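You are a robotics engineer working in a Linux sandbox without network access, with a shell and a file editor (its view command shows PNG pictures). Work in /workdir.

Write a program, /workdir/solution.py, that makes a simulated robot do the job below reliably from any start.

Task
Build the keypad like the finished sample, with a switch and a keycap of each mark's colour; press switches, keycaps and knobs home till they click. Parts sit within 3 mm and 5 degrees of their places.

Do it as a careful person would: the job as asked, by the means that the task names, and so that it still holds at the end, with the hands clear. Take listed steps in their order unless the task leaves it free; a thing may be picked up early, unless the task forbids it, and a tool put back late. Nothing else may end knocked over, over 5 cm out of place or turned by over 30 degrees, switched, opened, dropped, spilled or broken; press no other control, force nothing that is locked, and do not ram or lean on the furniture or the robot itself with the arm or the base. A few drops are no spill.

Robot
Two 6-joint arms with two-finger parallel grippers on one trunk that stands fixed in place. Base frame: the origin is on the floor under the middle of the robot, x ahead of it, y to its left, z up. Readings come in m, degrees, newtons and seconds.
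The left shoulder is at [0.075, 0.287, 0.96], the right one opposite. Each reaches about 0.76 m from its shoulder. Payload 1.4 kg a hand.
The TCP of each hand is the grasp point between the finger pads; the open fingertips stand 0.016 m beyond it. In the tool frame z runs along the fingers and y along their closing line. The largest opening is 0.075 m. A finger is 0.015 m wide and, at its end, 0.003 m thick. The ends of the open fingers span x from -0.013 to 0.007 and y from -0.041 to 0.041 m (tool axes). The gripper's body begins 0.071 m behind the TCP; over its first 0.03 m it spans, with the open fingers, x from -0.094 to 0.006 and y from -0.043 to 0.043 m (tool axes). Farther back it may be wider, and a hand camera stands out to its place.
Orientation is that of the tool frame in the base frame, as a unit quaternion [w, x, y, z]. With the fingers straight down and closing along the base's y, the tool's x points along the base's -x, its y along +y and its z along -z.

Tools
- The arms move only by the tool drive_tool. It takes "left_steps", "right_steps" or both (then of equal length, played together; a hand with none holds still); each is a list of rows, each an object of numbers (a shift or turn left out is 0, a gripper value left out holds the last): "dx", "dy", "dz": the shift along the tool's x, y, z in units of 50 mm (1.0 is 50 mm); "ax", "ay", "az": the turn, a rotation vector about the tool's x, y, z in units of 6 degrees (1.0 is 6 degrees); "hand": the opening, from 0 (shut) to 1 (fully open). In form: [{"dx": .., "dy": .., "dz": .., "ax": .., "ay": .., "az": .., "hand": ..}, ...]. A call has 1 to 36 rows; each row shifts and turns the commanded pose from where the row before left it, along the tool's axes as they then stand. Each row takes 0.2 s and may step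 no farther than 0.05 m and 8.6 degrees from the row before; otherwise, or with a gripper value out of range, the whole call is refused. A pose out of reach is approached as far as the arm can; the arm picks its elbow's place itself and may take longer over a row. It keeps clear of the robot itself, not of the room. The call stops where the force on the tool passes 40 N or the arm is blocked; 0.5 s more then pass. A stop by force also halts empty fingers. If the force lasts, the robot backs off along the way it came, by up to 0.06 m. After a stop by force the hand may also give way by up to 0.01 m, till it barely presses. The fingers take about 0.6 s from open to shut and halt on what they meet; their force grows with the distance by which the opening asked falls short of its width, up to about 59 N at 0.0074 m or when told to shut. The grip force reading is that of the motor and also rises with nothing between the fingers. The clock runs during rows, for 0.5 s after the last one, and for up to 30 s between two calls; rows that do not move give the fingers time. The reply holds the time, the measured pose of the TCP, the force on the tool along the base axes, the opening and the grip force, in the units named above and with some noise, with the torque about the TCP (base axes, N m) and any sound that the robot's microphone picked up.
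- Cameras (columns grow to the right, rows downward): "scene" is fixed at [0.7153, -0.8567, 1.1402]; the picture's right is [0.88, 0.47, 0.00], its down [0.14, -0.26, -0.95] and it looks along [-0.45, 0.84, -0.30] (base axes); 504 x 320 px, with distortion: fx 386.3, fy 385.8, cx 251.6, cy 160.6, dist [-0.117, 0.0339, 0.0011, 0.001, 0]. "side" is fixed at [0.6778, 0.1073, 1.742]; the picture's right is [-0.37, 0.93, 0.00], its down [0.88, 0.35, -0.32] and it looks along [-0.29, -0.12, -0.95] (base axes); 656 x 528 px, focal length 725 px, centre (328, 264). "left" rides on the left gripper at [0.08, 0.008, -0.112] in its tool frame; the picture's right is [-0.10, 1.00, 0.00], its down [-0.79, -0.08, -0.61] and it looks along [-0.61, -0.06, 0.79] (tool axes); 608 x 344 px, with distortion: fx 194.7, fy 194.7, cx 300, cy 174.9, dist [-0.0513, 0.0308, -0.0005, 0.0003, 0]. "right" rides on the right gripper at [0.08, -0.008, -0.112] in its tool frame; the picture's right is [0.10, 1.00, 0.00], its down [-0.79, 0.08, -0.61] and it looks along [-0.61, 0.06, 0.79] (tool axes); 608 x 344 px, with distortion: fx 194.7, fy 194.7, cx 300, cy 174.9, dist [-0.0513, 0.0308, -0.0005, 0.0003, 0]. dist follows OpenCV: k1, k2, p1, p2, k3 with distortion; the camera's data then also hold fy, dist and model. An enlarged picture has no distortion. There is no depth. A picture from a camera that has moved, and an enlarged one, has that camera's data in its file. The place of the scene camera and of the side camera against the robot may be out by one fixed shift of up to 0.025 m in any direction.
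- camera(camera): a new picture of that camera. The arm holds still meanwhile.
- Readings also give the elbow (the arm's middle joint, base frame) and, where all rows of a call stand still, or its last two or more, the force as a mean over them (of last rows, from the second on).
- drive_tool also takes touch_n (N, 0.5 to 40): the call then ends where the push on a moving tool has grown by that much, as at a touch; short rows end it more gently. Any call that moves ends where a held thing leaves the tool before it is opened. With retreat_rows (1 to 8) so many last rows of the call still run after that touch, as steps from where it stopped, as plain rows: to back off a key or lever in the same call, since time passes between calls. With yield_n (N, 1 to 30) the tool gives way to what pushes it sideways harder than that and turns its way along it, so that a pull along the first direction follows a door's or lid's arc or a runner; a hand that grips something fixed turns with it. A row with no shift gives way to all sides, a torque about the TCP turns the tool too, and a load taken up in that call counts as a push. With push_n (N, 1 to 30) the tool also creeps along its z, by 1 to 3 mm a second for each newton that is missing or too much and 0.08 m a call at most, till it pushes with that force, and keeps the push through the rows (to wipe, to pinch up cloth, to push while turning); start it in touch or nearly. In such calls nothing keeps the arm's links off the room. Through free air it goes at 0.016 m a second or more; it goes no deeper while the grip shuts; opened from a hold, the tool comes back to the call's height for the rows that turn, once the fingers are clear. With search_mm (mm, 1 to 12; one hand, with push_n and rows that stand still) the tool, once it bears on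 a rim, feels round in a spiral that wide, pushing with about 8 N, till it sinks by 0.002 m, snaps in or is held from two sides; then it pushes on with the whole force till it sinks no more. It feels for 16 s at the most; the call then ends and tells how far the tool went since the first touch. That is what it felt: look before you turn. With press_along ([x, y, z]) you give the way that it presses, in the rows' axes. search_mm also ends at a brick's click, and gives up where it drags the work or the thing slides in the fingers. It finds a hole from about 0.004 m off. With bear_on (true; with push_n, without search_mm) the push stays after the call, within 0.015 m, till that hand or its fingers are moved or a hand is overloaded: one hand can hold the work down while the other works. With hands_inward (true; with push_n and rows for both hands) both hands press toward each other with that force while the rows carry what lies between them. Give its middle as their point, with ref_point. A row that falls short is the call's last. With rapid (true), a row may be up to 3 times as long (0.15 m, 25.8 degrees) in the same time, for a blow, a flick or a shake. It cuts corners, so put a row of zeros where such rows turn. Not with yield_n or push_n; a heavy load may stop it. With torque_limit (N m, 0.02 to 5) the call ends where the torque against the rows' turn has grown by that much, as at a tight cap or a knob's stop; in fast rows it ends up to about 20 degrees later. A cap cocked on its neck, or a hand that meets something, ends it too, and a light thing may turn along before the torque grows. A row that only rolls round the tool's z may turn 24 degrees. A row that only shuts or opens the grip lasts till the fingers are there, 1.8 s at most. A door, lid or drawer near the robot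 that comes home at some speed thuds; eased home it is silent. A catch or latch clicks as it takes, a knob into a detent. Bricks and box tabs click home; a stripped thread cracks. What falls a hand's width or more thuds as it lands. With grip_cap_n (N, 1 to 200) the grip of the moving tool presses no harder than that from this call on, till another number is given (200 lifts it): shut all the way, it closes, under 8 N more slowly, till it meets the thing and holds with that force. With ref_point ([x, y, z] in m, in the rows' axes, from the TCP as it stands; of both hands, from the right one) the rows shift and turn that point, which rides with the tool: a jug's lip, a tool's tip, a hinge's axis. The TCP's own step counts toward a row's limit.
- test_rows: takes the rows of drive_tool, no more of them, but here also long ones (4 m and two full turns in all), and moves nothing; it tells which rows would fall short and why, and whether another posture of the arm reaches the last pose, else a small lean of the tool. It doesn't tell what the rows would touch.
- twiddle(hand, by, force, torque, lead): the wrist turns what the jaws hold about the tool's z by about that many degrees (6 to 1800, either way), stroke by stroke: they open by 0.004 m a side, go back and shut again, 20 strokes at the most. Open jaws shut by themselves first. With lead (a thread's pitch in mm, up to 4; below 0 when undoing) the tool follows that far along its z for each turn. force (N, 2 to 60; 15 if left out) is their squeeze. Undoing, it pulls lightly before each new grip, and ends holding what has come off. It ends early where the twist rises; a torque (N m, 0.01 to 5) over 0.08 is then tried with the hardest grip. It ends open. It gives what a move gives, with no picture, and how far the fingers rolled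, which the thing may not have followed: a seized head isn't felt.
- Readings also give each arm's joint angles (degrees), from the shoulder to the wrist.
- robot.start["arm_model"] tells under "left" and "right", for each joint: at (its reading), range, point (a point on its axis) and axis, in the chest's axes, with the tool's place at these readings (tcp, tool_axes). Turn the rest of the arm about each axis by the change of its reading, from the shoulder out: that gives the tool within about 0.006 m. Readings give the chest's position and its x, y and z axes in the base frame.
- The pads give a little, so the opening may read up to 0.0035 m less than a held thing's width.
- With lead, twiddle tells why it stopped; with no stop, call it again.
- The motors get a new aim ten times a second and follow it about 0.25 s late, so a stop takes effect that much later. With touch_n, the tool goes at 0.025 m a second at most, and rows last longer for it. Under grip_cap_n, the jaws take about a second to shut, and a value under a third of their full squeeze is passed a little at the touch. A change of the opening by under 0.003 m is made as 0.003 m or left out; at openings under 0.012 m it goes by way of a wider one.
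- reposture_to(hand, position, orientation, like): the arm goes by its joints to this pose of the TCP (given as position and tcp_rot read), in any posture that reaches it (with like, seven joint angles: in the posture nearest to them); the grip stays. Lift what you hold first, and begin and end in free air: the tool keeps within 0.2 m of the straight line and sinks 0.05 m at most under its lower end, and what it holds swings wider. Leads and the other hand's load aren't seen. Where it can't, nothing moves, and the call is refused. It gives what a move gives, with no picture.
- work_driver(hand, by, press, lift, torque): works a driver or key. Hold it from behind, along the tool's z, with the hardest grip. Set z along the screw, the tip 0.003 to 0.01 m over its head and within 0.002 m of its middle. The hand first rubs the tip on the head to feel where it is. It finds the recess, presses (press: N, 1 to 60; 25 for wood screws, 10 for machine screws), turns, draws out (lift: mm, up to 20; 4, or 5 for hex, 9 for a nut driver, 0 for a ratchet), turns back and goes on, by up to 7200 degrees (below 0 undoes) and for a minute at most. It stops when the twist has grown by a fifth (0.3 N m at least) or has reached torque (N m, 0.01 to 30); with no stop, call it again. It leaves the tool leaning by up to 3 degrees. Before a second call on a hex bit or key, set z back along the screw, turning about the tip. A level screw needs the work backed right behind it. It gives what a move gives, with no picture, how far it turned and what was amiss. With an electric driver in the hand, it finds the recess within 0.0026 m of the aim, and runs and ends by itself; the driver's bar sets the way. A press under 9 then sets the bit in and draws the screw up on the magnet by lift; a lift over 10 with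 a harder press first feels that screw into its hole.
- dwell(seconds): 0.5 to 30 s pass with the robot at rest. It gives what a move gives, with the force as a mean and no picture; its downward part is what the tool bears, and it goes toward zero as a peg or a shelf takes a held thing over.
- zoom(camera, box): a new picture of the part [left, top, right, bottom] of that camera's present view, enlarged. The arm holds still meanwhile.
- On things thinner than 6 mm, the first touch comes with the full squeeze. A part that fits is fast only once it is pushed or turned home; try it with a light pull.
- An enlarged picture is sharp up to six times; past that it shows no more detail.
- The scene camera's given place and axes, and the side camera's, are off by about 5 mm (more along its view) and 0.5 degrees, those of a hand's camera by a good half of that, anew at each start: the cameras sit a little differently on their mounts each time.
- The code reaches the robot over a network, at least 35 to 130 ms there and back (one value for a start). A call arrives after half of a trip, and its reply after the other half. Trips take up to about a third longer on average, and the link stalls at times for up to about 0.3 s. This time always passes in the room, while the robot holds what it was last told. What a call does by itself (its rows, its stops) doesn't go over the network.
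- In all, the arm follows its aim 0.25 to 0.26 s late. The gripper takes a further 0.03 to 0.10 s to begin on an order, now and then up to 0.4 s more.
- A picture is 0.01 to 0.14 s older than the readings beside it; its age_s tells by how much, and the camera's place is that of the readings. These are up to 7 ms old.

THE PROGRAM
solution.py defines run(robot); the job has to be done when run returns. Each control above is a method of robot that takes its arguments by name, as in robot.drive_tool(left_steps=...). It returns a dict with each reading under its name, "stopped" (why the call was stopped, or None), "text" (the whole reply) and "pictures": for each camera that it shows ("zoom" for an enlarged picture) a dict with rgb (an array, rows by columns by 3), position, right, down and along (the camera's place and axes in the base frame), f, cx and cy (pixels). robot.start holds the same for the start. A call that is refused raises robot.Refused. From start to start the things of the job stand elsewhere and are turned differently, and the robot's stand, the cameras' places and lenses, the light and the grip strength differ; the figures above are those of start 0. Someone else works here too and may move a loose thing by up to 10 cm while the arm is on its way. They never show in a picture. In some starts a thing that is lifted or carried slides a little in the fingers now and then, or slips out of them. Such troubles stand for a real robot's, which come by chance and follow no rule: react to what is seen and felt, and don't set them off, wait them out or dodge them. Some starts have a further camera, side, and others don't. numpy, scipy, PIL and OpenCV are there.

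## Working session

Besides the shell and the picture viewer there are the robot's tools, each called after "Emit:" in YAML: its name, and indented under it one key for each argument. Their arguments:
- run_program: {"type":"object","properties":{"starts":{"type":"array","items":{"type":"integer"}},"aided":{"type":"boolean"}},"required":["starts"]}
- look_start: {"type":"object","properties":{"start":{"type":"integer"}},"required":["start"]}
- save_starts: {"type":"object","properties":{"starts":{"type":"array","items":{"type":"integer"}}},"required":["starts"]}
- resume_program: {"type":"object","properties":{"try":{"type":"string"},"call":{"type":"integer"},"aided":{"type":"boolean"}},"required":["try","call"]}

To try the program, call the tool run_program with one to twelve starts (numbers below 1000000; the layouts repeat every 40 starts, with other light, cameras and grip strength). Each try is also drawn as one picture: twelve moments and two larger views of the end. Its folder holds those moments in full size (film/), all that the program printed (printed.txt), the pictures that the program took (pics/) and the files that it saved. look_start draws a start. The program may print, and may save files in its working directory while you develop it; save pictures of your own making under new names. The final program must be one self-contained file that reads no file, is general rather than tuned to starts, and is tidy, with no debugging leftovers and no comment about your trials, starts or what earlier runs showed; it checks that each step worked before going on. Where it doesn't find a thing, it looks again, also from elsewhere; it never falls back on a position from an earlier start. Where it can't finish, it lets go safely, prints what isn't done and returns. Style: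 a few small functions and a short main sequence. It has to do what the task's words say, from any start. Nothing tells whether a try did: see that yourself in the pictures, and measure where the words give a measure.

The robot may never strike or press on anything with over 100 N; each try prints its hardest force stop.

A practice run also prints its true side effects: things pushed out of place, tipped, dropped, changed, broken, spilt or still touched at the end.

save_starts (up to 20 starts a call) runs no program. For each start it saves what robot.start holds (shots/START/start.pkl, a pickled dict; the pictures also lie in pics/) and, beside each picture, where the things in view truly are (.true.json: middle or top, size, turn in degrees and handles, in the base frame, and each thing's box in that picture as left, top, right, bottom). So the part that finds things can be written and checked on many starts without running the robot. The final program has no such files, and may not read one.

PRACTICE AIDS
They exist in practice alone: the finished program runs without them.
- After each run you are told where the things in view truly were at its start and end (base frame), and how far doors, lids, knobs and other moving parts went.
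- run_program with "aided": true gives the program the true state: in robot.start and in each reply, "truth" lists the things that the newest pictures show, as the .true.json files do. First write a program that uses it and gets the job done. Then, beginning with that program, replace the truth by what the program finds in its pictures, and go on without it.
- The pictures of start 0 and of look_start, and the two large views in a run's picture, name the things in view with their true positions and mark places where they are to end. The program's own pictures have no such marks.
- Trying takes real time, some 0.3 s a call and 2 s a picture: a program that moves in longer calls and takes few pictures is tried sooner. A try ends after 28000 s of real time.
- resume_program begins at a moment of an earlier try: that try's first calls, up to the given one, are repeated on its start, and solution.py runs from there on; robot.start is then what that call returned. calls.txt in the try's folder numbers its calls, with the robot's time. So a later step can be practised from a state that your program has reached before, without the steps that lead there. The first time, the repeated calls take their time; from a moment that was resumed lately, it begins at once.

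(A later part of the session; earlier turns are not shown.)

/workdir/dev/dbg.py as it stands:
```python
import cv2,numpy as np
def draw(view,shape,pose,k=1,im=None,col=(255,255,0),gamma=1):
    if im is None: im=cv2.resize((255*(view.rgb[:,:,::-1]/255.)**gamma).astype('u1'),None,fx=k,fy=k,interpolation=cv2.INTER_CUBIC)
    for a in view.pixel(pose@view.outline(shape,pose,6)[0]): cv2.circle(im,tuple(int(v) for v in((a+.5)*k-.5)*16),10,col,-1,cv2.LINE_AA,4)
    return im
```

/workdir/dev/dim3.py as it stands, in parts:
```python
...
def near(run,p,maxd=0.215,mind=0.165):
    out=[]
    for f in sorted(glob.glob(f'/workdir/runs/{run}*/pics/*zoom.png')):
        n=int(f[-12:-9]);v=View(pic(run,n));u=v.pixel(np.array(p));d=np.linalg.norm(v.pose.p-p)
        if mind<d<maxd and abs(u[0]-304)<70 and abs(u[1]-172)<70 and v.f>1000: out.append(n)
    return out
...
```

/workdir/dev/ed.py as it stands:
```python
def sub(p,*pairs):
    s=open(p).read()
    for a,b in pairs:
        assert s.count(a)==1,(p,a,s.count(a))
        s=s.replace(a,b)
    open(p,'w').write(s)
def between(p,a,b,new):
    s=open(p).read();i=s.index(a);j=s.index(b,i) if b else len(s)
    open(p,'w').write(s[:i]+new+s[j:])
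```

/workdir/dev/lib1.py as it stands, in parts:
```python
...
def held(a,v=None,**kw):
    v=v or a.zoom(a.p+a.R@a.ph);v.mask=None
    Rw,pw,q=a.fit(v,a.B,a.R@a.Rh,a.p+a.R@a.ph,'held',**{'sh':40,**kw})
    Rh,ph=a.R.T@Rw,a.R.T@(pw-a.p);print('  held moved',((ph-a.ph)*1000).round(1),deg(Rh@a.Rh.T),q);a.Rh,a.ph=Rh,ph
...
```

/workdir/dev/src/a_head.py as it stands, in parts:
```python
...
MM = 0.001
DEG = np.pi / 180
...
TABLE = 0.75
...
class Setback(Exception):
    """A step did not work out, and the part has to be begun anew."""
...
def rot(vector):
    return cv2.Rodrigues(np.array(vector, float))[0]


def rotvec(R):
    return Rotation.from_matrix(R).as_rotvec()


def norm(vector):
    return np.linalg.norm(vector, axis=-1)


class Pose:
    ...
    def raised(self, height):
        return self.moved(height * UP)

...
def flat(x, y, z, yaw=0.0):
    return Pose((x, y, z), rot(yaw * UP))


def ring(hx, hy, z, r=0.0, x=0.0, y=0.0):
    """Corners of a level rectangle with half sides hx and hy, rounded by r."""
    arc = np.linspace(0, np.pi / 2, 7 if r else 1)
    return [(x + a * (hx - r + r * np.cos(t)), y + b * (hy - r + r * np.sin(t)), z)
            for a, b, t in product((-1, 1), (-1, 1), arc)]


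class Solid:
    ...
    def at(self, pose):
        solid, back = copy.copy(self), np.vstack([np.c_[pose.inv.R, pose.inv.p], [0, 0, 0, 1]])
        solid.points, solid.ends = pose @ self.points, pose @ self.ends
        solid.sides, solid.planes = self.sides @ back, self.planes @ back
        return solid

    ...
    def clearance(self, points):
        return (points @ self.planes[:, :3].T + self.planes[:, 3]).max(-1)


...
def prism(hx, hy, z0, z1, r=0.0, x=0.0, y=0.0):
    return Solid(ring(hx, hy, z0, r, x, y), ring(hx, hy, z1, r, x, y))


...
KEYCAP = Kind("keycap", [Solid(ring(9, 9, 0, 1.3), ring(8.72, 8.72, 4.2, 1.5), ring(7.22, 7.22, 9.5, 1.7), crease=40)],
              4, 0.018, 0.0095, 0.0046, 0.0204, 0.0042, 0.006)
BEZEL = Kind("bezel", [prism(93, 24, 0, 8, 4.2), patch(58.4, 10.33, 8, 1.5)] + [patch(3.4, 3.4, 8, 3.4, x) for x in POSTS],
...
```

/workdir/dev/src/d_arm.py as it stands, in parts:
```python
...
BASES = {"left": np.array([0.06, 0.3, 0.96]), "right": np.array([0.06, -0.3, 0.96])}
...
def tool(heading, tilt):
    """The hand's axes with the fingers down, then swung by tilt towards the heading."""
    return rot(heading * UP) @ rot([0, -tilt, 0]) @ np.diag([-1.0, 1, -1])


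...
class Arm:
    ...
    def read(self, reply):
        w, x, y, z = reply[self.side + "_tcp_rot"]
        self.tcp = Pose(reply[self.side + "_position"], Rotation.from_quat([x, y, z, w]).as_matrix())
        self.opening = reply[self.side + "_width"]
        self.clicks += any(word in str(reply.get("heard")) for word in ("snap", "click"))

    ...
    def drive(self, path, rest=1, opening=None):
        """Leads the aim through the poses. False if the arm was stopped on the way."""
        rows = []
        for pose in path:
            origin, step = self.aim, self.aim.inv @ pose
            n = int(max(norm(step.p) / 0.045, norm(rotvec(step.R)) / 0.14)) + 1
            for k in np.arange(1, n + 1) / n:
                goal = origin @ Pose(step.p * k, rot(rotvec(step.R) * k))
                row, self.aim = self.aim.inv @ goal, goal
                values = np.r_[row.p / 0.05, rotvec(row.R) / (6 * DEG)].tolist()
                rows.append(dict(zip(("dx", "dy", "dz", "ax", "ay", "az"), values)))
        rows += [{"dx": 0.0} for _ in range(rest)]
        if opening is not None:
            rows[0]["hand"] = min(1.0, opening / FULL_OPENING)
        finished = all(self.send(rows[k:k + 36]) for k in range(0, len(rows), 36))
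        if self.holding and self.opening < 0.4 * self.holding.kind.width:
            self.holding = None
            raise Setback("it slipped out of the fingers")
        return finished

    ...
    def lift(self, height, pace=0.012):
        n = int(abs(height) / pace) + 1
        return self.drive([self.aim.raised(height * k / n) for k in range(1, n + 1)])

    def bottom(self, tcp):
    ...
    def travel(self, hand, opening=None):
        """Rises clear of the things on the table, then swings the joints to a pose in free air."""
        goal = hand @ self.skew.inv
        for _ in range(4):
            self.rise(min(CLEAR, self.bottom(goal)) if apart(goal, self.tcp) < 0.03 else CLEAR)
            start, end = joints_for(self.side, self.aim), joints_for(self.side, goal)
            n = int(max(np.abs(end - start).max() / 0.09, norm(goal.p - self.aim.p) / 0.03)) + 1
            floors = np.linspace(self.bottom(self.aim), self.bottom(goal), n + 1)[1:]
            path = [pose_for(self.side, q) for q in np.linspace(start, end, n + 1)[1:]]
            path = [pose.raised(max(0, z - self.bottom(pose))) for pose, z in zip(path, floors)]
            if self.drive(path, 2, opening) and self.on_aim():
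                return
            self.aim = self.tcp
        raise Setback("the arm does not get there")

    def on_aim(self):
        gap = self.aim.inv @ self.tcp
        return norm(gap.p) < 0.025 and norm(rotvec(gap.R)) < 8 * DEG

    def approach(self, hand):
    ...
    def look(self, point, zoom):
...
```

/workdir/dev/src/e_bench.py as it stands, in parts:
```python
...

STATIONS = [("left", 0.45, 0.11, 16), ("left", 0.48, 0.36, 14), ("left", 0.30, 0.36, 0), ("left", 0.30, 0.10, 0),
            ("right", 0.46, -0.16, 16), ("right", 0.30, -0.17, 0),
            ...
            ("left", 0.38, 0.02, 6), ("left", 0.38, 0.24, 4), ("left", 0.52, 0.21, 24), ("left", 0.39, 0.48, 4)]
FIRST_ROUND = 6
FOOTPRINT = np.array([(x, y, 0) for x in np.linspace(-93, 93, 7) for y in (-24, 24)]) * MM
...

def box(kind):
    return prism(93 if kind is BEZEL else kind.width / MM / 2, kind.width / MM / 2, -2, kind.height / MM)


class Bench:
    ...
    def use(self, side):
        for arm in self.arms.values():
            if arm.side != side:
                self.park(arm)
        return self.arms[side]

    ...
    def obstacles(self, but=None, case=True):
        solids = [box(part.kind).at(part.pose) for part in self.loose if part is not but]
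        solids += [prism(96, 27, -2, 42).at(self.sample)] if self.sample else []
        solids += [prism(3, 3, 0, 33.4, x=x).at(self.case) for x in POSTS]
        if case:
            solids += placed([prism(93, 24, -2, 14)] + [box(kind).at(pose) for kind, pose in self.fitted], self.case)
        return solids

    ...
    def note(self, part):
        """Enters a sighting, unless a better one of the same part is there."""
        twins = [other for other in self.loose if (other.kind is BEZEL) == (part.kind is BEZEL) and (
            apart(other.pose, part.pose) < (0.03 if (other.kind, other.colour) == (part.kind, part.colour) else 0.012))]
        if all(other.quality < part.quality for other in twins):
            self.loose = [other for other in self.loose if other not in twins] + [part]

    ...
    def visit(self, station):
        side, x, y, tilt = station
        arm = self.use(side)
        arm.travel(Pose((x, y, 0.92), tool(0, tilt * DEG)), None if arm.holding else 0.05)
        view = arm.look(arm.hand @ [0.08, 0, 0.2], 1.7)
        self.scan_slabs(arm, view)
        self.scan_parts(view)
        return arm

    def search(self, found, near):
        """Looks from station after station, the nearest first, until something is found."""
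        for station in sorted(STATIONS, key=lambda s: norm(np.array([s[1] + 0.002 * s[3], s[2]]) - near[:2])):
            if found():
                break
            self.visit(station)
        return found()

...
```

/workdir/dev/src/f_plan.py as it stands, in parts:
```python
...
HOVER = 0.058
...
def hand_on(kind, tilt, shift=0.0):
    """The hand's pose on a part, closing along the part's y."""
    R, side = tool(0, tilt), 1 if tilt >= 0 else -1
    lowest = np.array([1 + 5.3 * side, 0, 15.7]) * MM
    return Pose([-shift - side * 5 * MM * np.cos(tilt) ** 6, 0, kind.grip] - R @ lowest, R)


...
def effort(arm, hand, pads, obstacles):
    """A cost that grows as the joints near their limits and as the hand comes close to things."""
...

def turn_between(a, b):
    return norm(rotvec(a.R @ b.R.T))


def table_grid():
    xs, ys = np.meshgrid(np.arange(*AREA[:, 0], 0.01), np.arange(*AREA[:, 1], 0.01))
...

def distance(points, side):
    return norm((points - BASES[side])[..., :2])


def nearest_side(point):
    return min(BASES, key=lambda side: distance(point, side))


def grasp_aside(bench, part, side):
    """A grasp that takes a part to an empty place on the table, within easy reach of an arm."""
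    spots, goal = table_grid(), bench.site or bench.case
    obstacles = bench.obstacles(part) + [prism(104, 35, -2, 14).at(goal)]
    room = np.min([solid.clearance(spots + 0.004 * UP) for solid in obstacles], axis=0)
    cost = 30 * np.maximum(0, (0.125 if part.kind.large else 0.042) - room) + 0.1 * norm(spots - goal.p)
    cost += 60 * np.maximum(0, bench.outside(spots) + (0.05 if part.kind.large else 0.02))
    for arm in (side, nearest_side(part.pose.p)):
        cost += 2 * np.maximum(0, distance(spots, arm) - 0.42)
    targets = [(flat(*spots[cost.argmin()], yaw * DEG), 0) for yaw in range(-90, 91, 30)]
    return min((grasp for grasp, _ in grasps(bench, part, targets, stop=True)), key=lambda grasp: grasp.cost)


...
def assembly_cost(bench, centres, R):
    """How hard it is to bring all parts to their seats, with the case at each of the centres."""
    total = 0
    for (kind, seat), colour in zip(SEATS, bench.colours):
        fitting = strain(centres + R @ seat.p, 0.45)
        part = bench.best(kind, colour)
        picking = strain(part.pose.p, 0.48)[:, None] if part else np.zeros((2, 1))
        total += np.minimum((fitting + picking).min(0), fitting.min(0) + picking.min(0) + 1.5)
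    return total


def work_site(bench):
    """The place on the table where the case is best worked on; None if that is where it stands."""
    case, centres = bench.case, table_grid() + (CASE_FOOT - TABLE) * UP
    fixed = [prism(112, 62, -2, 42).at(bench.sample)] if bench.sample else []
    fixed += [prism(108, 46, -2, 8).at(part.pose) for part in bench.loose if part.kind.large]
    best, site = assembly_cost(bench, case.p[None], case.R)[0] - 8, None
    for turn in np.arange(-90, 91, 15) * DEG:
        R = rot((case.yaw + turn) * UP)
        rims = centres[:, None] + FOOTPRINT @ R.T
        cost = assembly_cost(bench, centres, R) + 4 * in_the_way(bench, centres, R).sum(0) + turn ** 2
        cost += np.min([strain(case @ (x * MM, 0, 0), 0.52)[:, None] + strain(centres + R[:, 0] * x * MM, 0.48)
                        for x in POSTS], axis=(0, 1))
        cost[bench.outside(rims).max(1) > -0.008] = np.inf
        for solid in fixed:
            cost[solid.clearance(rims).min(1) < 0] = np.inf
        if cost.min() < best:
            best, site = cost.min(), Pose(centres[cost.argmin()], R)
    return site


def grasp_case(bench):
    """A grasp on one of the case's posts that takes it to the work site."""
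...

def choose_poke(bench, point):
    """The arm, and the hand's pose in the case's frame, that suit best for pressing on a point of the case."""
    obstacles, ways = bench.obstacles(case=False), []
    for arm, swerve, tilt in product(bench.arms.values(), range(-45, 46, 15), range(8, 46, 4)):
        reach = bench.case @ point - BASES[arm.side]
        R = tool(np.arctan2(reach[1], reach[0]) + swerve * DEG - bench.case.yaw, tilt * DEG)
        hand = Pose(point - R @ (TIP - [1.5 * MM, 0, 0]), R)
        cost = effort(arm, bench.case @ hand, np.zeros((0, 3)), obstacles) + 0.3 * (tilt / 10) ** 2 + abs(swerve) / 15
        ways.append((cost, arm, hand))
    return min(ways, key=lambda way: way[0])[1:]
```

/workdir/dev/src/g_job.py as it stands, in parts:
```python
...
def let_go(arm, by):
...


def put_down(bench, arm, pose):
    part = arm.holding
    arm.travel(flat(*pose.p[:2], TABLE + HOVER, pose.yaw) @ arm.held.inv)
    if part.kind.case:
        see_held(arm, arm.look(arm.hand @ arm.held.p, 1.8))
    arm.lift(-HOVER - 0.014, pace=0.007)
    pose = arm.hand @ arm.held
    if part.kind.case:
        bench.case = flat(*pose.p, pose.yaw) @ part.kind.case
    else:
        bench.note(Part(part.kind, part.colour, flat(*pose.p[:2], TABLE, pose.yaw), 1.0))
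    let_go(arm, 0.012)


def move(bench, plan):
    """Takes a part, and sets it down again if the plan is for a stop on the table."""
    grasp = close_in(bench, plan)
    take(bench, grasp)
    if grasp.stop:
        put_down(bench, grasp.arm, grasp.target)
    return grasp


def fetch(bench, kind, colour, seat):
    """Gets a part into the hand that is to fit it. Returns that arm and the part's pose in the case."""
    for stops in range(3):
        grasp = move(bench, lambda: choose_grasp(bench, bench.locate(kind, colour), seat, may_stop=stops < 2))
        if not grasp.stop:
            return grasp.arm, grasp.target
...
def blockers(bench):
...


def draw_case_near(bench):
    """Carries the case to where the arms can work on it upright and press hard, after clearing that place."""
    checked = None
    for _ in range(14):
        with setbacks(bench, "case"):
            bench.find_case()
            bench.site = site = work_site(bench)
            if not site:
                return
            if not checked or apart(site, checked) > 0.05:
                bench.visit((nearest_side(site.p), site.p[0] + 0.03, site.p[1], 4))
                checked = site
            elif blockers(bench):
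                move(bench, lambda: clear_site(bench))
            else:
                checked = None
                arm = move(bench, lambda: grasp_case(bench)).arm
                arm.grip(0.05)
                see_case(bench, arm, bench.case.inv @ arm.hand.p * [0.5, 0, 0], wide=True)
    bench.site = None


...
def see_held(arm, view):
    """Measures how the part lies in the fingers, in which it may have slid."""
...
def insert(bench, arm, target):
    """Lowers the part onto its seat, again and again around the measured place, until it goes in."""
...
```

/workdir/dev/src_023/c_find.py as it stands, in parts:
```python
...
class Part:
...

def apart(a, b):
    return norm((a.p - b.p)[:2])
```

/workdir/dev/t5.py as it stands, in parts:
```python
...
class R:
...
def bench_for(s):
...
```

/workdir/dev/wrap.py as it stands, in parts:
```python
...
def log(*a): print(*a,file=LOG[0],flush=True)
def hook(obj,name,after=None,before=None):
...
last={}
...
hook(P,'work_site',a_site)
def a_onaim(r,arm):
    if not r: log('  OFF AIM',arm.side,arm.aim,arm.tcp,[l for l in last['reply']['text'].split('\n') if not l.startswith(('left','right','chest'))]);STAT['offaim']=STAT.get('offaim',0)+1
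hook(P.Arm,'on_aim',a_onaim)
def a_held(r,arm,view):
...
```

```bash
cd /workdir/dev; python3 - <<'EOF'
from ed import *
sub('src/a_head.py',
('''def ring(''','''def glide(start, end, pace, turn):
    """Poses that lead from one pose to another, in steps of at most so many metres and radians."""
    step = start.inv @ end
    n = int(max(norm(step.p) / pace, norm(rotvec(step.R)) / turn)) + 1
    return [start @ Pose(step.p * k, rot(rotvec(step.R) * k)) for k in np.arange(1, n + 1) / n]


def ring('''),
('4, 0.018, 0.0095, 0.0046,','4, 0.018, 0.0095, 0.0028,'))
sub('src/d_arm.py',
('''        for pose in path:
            origin, step = self.aim, self.aim.inv @ pose
            n = int(max(norm(step.p) / 0.045, norm(rotvec(step.R)) / 0.14)) + 1
            for k in np.arange(1, n + 1) / n:
                goal = origin @ Pose(step.p * k, rot(rotvec(step.R) * k))
''','''        for pose in path:
            for goal in glide(self.aim, pose, 0.045, 0.14):
'''),
('''        n = int(abs(height) / pace) + 1
        return self.drive([self.aim.raised(height * k / n) for k in range(1, n + 1)])
''','''        return self.drive(glide(self.aim, self.aim.raised(height), pace, 1))
'''),
('''            if self.drive(path, 2, opening) and self.on_aim():
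                return
            self.aim = self.tcp
''','''            if self.drive(path, 2, opening) and self.on_aim():
                return
'''),
('''        gap = self.aim.inv @ self.tcp
        return norm(gap.p) < 0.025 and norm(rotvec(gap.R)) < 8 * DEG
''','''        """Whether the hand is where it was sent. If not, the aim is set anew to where it is."""
        if norm(self.aim.p - self.tcp.p) < 0.02 and turn_between(self.aim, self.tcp) < 7 * DEG:
            return True
        self.aim = self.tcp
        x, y, z, w = Rotation.from_matrix(self.tcp.R).as_quat().tolist()
        with suppress(self.robot.Refused):
            self.read(self.robot.reposture_to(hand=self.side, position=self.tcp.p.tolist(), orientation=[w, x, y, z],
                                              like=self.joints))
        return False
'''),
('''        self.opening = reply[self.side + "_width"]
''','''        self.opening, self.joints = reply[self.side + "_width"], list(reply[self.side + "_joint angles"])
'''))
sub('src/f_plan.py',
('''def turn_between(a, b):
    return norm(rotvec(a.R @ b.R.T))


''',''),
('prism(104, 35, -2, 14).at(goal)','prism(104, 35, -30, 30).at(goal)'),
('prism(112, 62, -2, 42)','prism(112, 62, -30, 42)'),('prism(108, 46, -2, 8)','prism(108, 46, -30, 30)'),
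('''    return Pose([-shift - side * 5 * MM * np.cos(tilt) ** 6, 0, kind.grip] - R @ lowest, R)''',
'''    return Pose([-shift - side * 5.5 * MM * np.cos(tilt) ** 6, 0, kind.grip] - R @ lowest, R)'''),
('''def choose_poke(''','''def case_route(bench, kind, start, goal):
    """Poses on the way of the carried case that keep it off the sample."""
    corners = ((start.p + goal.p) / 2, (goal.p[0], start.p[1]), (start.p[0], goal.p[1]))
    stops = [flat(*corner[:2], start.p[2], pose.yaw) for corner in corners for pose in (start, goal)]
    routes = [glide(start, stop, 0.016, 3 * DEG) + glide(stop, goal, 0.016, 3 * DEG) for stop in stops]
    if not bench.sample:
        return routes[2]
    sample = prism(96, 27, -200, 200).at(bench.sample)
    return max(routes, key=lambda route: min(0.04, *(sample.clearance(pose @ kind.case @ FOOTPRINT).min() for pose in route)))


def choose_poke('''))
sub('src/c_find.py',('''def apart(a, b):
    return norm((a.p - b.p)[:2])

''',''))
sub('src/a_head.py',('''def glide(''','''def apart(a, b):
    return norm((a.p - b.p)[:2])


def turn_between(a, b):
    return norm(rotvec(a.R @ b.R.T))


def glide('''))
sub('src/e_bench.py',
('kind.width / MM / 2, -2, kind.height / MM)','kind.width / MM / 2, -20, kind.height / MM)'),
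('prism(96, 27, -2, 42).at(self.sample)','prism(96, 27, -20, 42).at(self.sample)'),
('prism(93, 24, -2, 14)','prism(93, 24, -20, 14)'),
('''        side, x, y, tilt = station
        arm = self.use(side)
        arm.travel(Pose((x, y, 0.92), tool(0, tilt * DEG)), None if arm.holding else 0.05)
''','''        side, x, y = station
        arm, tilt = self.use(side), max(0.0, distance(np.array([x, y, 0]), side) - 0.34) * 3.0
        arm.travel(Pose((x, y, 0.92), tool(0, tilt)), None if arm.holding else 0.05)
'''),
('key=lambda s: norm(np.array([s[1] + 0.002 * s[3], s[2]]) - near[:2])','key=lambda station: norm(station[1:] - near[:2] - [0.03, 0])'),
('''def box(kind):''','''def distance(points, side):
    return norm((points - BASES[side])[..., :2])


def nearest_side(point):
    return min(BASES, key=lambda side: distance(point, side))


def box(kind):'''))
between('src/e_bench.py','STATIONS =','FIRST_ROUND','''STATIONS = [("left", 0.45, 0.11), ("left", 0.48, 0.36), ("left", 0.30, 0.36), ("left", 0.30, 0.10),
            ("right", 0.46, -0.16), ("right", 0.30, -0.17),
            ("right", 0.38, -0.03), ("right", 0.48, -0.04), ("right", 0.52, -0.29), ("right", 0.38, -0.31),
            ("left", 0.38, 0.02), ("left", 0.38, 0.24), ("left", 0.52, 0.21), ("left", 0.39, 0.48)]
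''')
between('src/f_plan.py','def distance(','def grasp_aside','')
sub('src/g_job.py',('site.p[0] + 0.03, site.p[1], 4))','site.p[0] + 0.03, site.p[1]))'))
between('src/g_job.py','def put_down(','def move(','''def put_down(bench, arm, pose):
    part = arm.holding
    if part.kind.case:
        carry_case(bench, arm, pose)
    else:
        arm.travel(flat(*pose.p[:2], TABLE + HOVER, pose.yaw) @ arm.held.inv)
    arm.lift(-HOVER - 0.014, pace=0.007)
    pose = arm.hand @ arm.held
    if part.kind.case:
        bench.case = flat(*pose.p, pose.yaw) @ part.kind.case
    else:
        bench.note(Part(part.kind, part.colour, flat(*pose.p[:2], TABLE, pose.yaw), 1.0))
    let_go(arm, 0.012)


def carry_case(bench, arm, goal):
    """Carries the case slowly and level, just above the parts on the table."""
    case, height = arm.holding, arm.holding.pose.p[2] + 0.042
    arm.lift(height + 0.01 - (arm.hand @ arm.held).p[2], pace=0.007)
    see_held(arm, arm.look(arm.hand @ arm.held @ case.kind.case.p, 1.8))
    start, height = arm.hand @ arm.held, height + arm.aim.p[2] - arm.tcp.p[2]
    route = case_route(bench, case.kind, *(flat(*pose.p[:2], height, pose.yaw) for pose in (start, goal)))
    if not arm.drive([pose @ arm.held.inv @ arm.skew.inv for pose in route]):
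        raise Setback("the arm is blocked")
    see_held(arm, arm.look(arm.hand @ arm.held @ case.kind.case.p, 1.8))


''')
sub('wrap.py',("def a_onaim(r,arm):\n    if not r: log('  OFF AIM',arm.side,arm.aim,arm.tcp,","def b_onaim(arm): last['aim']=arm.aim,arm.tcp\ndef a_onaim(r,arm):\n    if not r: log('  OFF AIM',arm.side,last['aim'],arm.tcp,"),("hook(P.Arm,'on_aim',a_onaim)","hook(P.Arm,'on_aim',a_onaim,b_onaim)"),
("bench.colours)","bench.colours[:6])"))
EOF
sh mk.sh; python3 -c "import wrap"; python3 - <<'EOF'
import sys; sys.path.insert(0,'/workdir/dev')
from t5 import *
for s,x,y in P.STATIONS: print(round(np.degrees(max(0.0, P.distance(np.array([x, y, 0]), s) - 0.34) * 3.0)),end=' ')
for s in range(40):
    b=bench_for(s);b.site=P.work_site(b)
    if not b.site: continue
    g=P.grasp_case(b);r=P.case_route(b,g.part.kind,g.pose.raised(.04),g.target.raised(.04));sm=P.prism(96, 27, -200, 200).at(b.sample)
    cl=min(sm.clearance(p@g.part.kind.case@P.FOOTPRINT).min() for p in r)
    e=max(P.effort(g.arm,(p@g.hand).raised(-.04),np.zeros((0,3)),[]) for p in r)
    print(f'{s}: n{len(P.blockers(b))} cl{cl*1000:.0f} e{e:.1f} L{len(r)}',end=' | ')
EOF
```

```text
16 14 0 0 14 0 14 26 21 0 15 0 22 6 0: n2 cl36 e0.0 L23 | 1: n2 cl40 e0.0 L26 | 2: n3 cl28 e0.0 L28 | 3: n1 cl54 e0.0 L17 | 4: n0 cl112 e0.0 L9 | 5: n1 cl110 e0.0 L6 | 6: n2 cl136 e0.0 L8 | 7: n0 cl42 e0.0 L19 | 8: n3 cl18 e0.0 L12 | 9: n0 cl18 e0.0 L14 | 11: n4 cl57 e0.0 L23 | 12: n2 cl66 e0.1 L12 | 13: n0 cl64 e0.0 L12 | 14: n2 cl-9 e0.0 L34 | 15: n2 cl62 e0.0 L12 | 16: n1 cl64 e0.0 L10 | 17: n0 cl20 e0.0 L3 | 18: n0 cl146 e0.0 L7 | 19: n1 cl31 e0.0 L11 | 20: n2 cl20 e0.0 L21 | 21: n1 cl66 e0.0 L10 | 22: n1 cl48 e0.0 L30 | 23: n3 cl33 e0.0 L17 | 24: n2 cl21 e0.0 L4 | 25: n3 cl45 e0.0 L28 | 26: n1 cl62 e0.0 L14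 | 28: n1 cl30 e83.0 L13 | 29: n1 cl36 e0.0 L18 | 31: n1 cl33 e0.0 L25 | 33: n2 cl81 e0.0 L23 | 34: n0 cl21 e0.0 L4 | 37: n3 cl66 e0.0 L8 | 39: n2 cl40 e0.0 L20 | 
```

```bash
cd /workdir; ls; ls dev dev/src; wc -l dev/src/*.py; cat solution.py; cat dev/wrap.py 2>/dev/null || cat wrap.py
```

```text
dev
pics
runs
shots
solution.py
start0
view
dev:
__pycache__
an1.py
an2.py
an3.py
arm.py
dbg.py
dim2.py
dim3.py
dim4.py
dims.py
e1.py
e10.py
e11.py
e12.py
e13.py
e14.py
e15.py
e16.py
e17.py
e2.py
e3.py
e4.py
e5.py
e6.py
e7.py
e8.py
e9.py
ed.py
fing.py
fing2.py
fit0.py
grid.py
k1.py
k2.py
kin.py
lay.py
lib0.py
lib1.py
maps.py
mk.sh
prog.py
reach.py
reach2.py
samples.pkl
samples2.pkl
sheet.py
sheet2.py
show.py
slabs.pkl
spot1.py
src
src_023
sv.py
sv2.py
t1.py
t2.py
t3.py
t4.py
t5.py
trk.py
vis0.py
wrap.py

dev/src:
a_head.py
b_view.py
c_find.py
d_arm.py
e_bench.py
f_plan.py
g_job.py
  201 dev/src/a_head.py
  158 dev/src/b_view.py
  113 dev/src/c_find.py
  186 dev/src/d_arm.py
  185 dev/src/e_bench.py
  180 dev/src/f_plan.py
  323 dev/src/g_job.py
 1346 total
import sys; sys.path.insert(0,'/workdir/dev')
import wrap
wrap.ONLY=lambda kind,colour:False
run=wrap.run
"""Debug wrapper: logs and overlays around prog.py."""
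import sys,time,pickle,os,traceback; sys.path.insert(0,'/workdir/dev')
import numpy as np,cv2,prog as P
from dbg import draw
np.set_printoptions(precision=1,suppress=True,linewidth=170)
P.Pose.__repr__=lambda s:f'<{(s.p*1000).round(1)} {np.degrees(P.rotvec(s.R)).round(1)}>'
LOG=[None];N=[0];T0=time.time();STAT={}
def log(*a): print(*a,file=LOG[0],flush=True)
def hook(obj,name,after=None,before=None):
    f=getattr(obj,name)
    def g(*a,**k):
        if before: before(*a,**k)
        r=f(*a,**k)
        if after: after(r,*a,**k)
        return r
    setattr(obj,name,g)
def save(view,tag,*pairs):
    im=None
    for (sh,p),c in zip(pairs,((255,255,0),(255,0,255),(0,255,0))*9): im=draw(view,sh,p,im=im,col=c,gamma=.75)
    if im is None: im=view.rgb[:,:,::-1]
    N[0]+=1;cv2.imwrite(f'v{N[0]:03d}_{tag}.jpg',im);return f'v{N[0]:03d}'
last={}
def a_refine(r,view,shape,*a,**k):
    if not hasattr(view,'fits'): view.fits=[]
    view.fits.append((shape,r[0],r[1]));last['view']=view
hook(P.View,'refine',a_refine)
def a_look(v,arm,*a):
    u=last.get('look')
    if u is not None and last.get('taking') and hasattr(u,'fits'): tk(u,last['hand'])
    last['look']=v;last['hand']=arm.hand
def tk(u,hand):
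    sh,p,q=u.fits[-1];log('   take',save(u,'take',(sh,p)),f'q{q:.2f} tip',(p.inv@hand@P.TIP)*1000,f'lean {p.lean/P.DEG:.1f}')
hook(P.Arm,'look',a_look)
def b_take(bench,g):
    last['taking']=True;last['look']=None;R=g.hand.R
    log(f'  plan {g.part.colour} {g.part.kind.name} {g.arm.side} cost {g.cost:.1f} tilt {np.degrees(np.arctan2(R[0,2],-R[2,2])):.0f} from {g.pose} q{g.part.quality:.2f} to {g.target}',"STOP-OVER" if g.stop else '')
    if g.stop: STAT['relay']=STAT.get('relay',0)+1
def a_take(r,bench,g):
    last['taking']=False;tk(last['look'],last['hand']);log(f'  gripped {g.arm.opening*1000:.1f} lag',g.arm.lag[:3]*1000)
hook(P,'take',a_take,b_take)
def a_send(ok,arm,rows):
    STAT['calls']=STAT.get('calls',0)+1
hook(P.Arm,'send',a_send)
def a_read(r,arm,reply):
    if reply.get('stopped'): log('  STOP',reply['stopped']);STAT['stops']=STAT.get('stops',0)+1
    if reply.get('heard'): log('  heard',reply['heard'])
    last['t']=reply.get('time_s',last.get('t'));last['reply']=reply
hook(P.Arm,'read',a_read)
def a_scan(r,bench,view,afresh=False):
    log('  scan',save(view,'scan',*[(p.kind.shape,p.pose) for p in bench.loose][:27]),len(bench.loose))
hook(P.Bench,'scan_parts',a_scan)
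def a_survey(r,bench):
    log('case',bench.case,bench.sureness,'sample',bench.sample,bench.colours[:6])
    for p in bench.loose: log('  ',p.colour,p.kind.name,p.pose,f'{p.quality:.2f}')
    for a in bench.arms.values(): log(a.side,'skew',a.skew,'mount',a.mount)
hook(P,'survey',a_survey)
def a_site(r,bench): log('site',r,'case',bench.case,f"t={last.get('t')}")
hook(P,'work_site',a_site)
def b_onaim(arm): last['aim']=arm.aim,arm.tcp
def a_onaim(r,arm):
    if not r: log('  OFF AIM',arm.side,last['aim'],arm.tcp,[l for l in last['reply']['text'].split('\n') if not l.startswith(('left','right','chest'))]);STAT['offaim']=STAT.get('offaim',0)+1
hook(P.Arm,'on_aim',a_onaim,b_onaim)
def a_held(r,arm,view):
    if arm.holding.kind.case:
        sc=view.screens;view.screens=sc[:2];log('   carried',save(view,'held',(arm.holding.kind.shape,arm.hand@arm.held)),[round(f[2],2) for f in view.fits],arm.hand@arm.held);view.screens=sc
hook(P,'see_held',a_held)
def b_insert(bench,arm,target): last['target']=target;last['pecks']=0
hook(P,'insert',None,b_insert)
def a_see(view,bench,arm,point,wide=False):
    pairs=[(bench.keypad,bench.case)];o=f'case q{view.fits[-1][2]:.2f}'
    if arm.holding and 'target' in last:
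        pairs.append((arm.holding.kind.shape,arm.hand@arm.held));e=(bench.case@last['target']).inv@arm.hand@arm.held
        o+=f" held q{'/'.join(f'{f[2]:.2f}' for f in view.fits[:-1])} d{(arm.gripped.inv@arm.held).p*1000} rel {e} rim {arm.holding.kind.rim*1000:.1f}"
    sc=view.screens;view.screens=sc[:2];log('   see',save(view,'see',*pairs),'W' if wide else '',o);view.screens=sc
hook(P,'see_case',a_see)
hook(P.Arm,'press',lambda r,arm,n,rub=0:log(f'   press {n}'))
def a_insp(r,bench,arm,kind,target):
    v=last['view'];b=max(v.fits[-4:],key=lambda f:f[2]);log('  inspect',save(v,'insp',b[:2]),r,f'q{b[2]:.2f}')
hook(P,'inspect',a_insp)
def b_poke(*a): log('  POKE');STAT['poke']=STAT.get('poke',0)+1
hook(P,'poke',None,b_poke)
def b_fit(bench,kind,colour,seat): last['taking']=False;log(f"== {colour} {kind.name} t={last.get('t')} real {time.time()-T0:.0f}")
hook(P,'set_in',None,b_fit)
ONLY=None
def run(robot):
    if ONLY is not None:
        b=P.build;P.build=lambda bench,kind,colour,seat:b(bench,kind,colour,seat) if ONLY(kind,colour) else True;P.supported=lambda *a:True
    LOG[0]=open('log.txt','w');P.print=lambda *a:(log('!!',*a),last.__setitem__('taking',False),STAT.setdefault('setbacks',[]).append(a[0]))
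    try: P.run(robot)
    except Exception: log(traceback.format_exc());raise
    from collections import Counter
    STAT['setbacks']=dict(Counter(STAT.get('setbacks',[])));print(STAT,f'real {time.time()-T0:.0f}');log('END',STAT)
```

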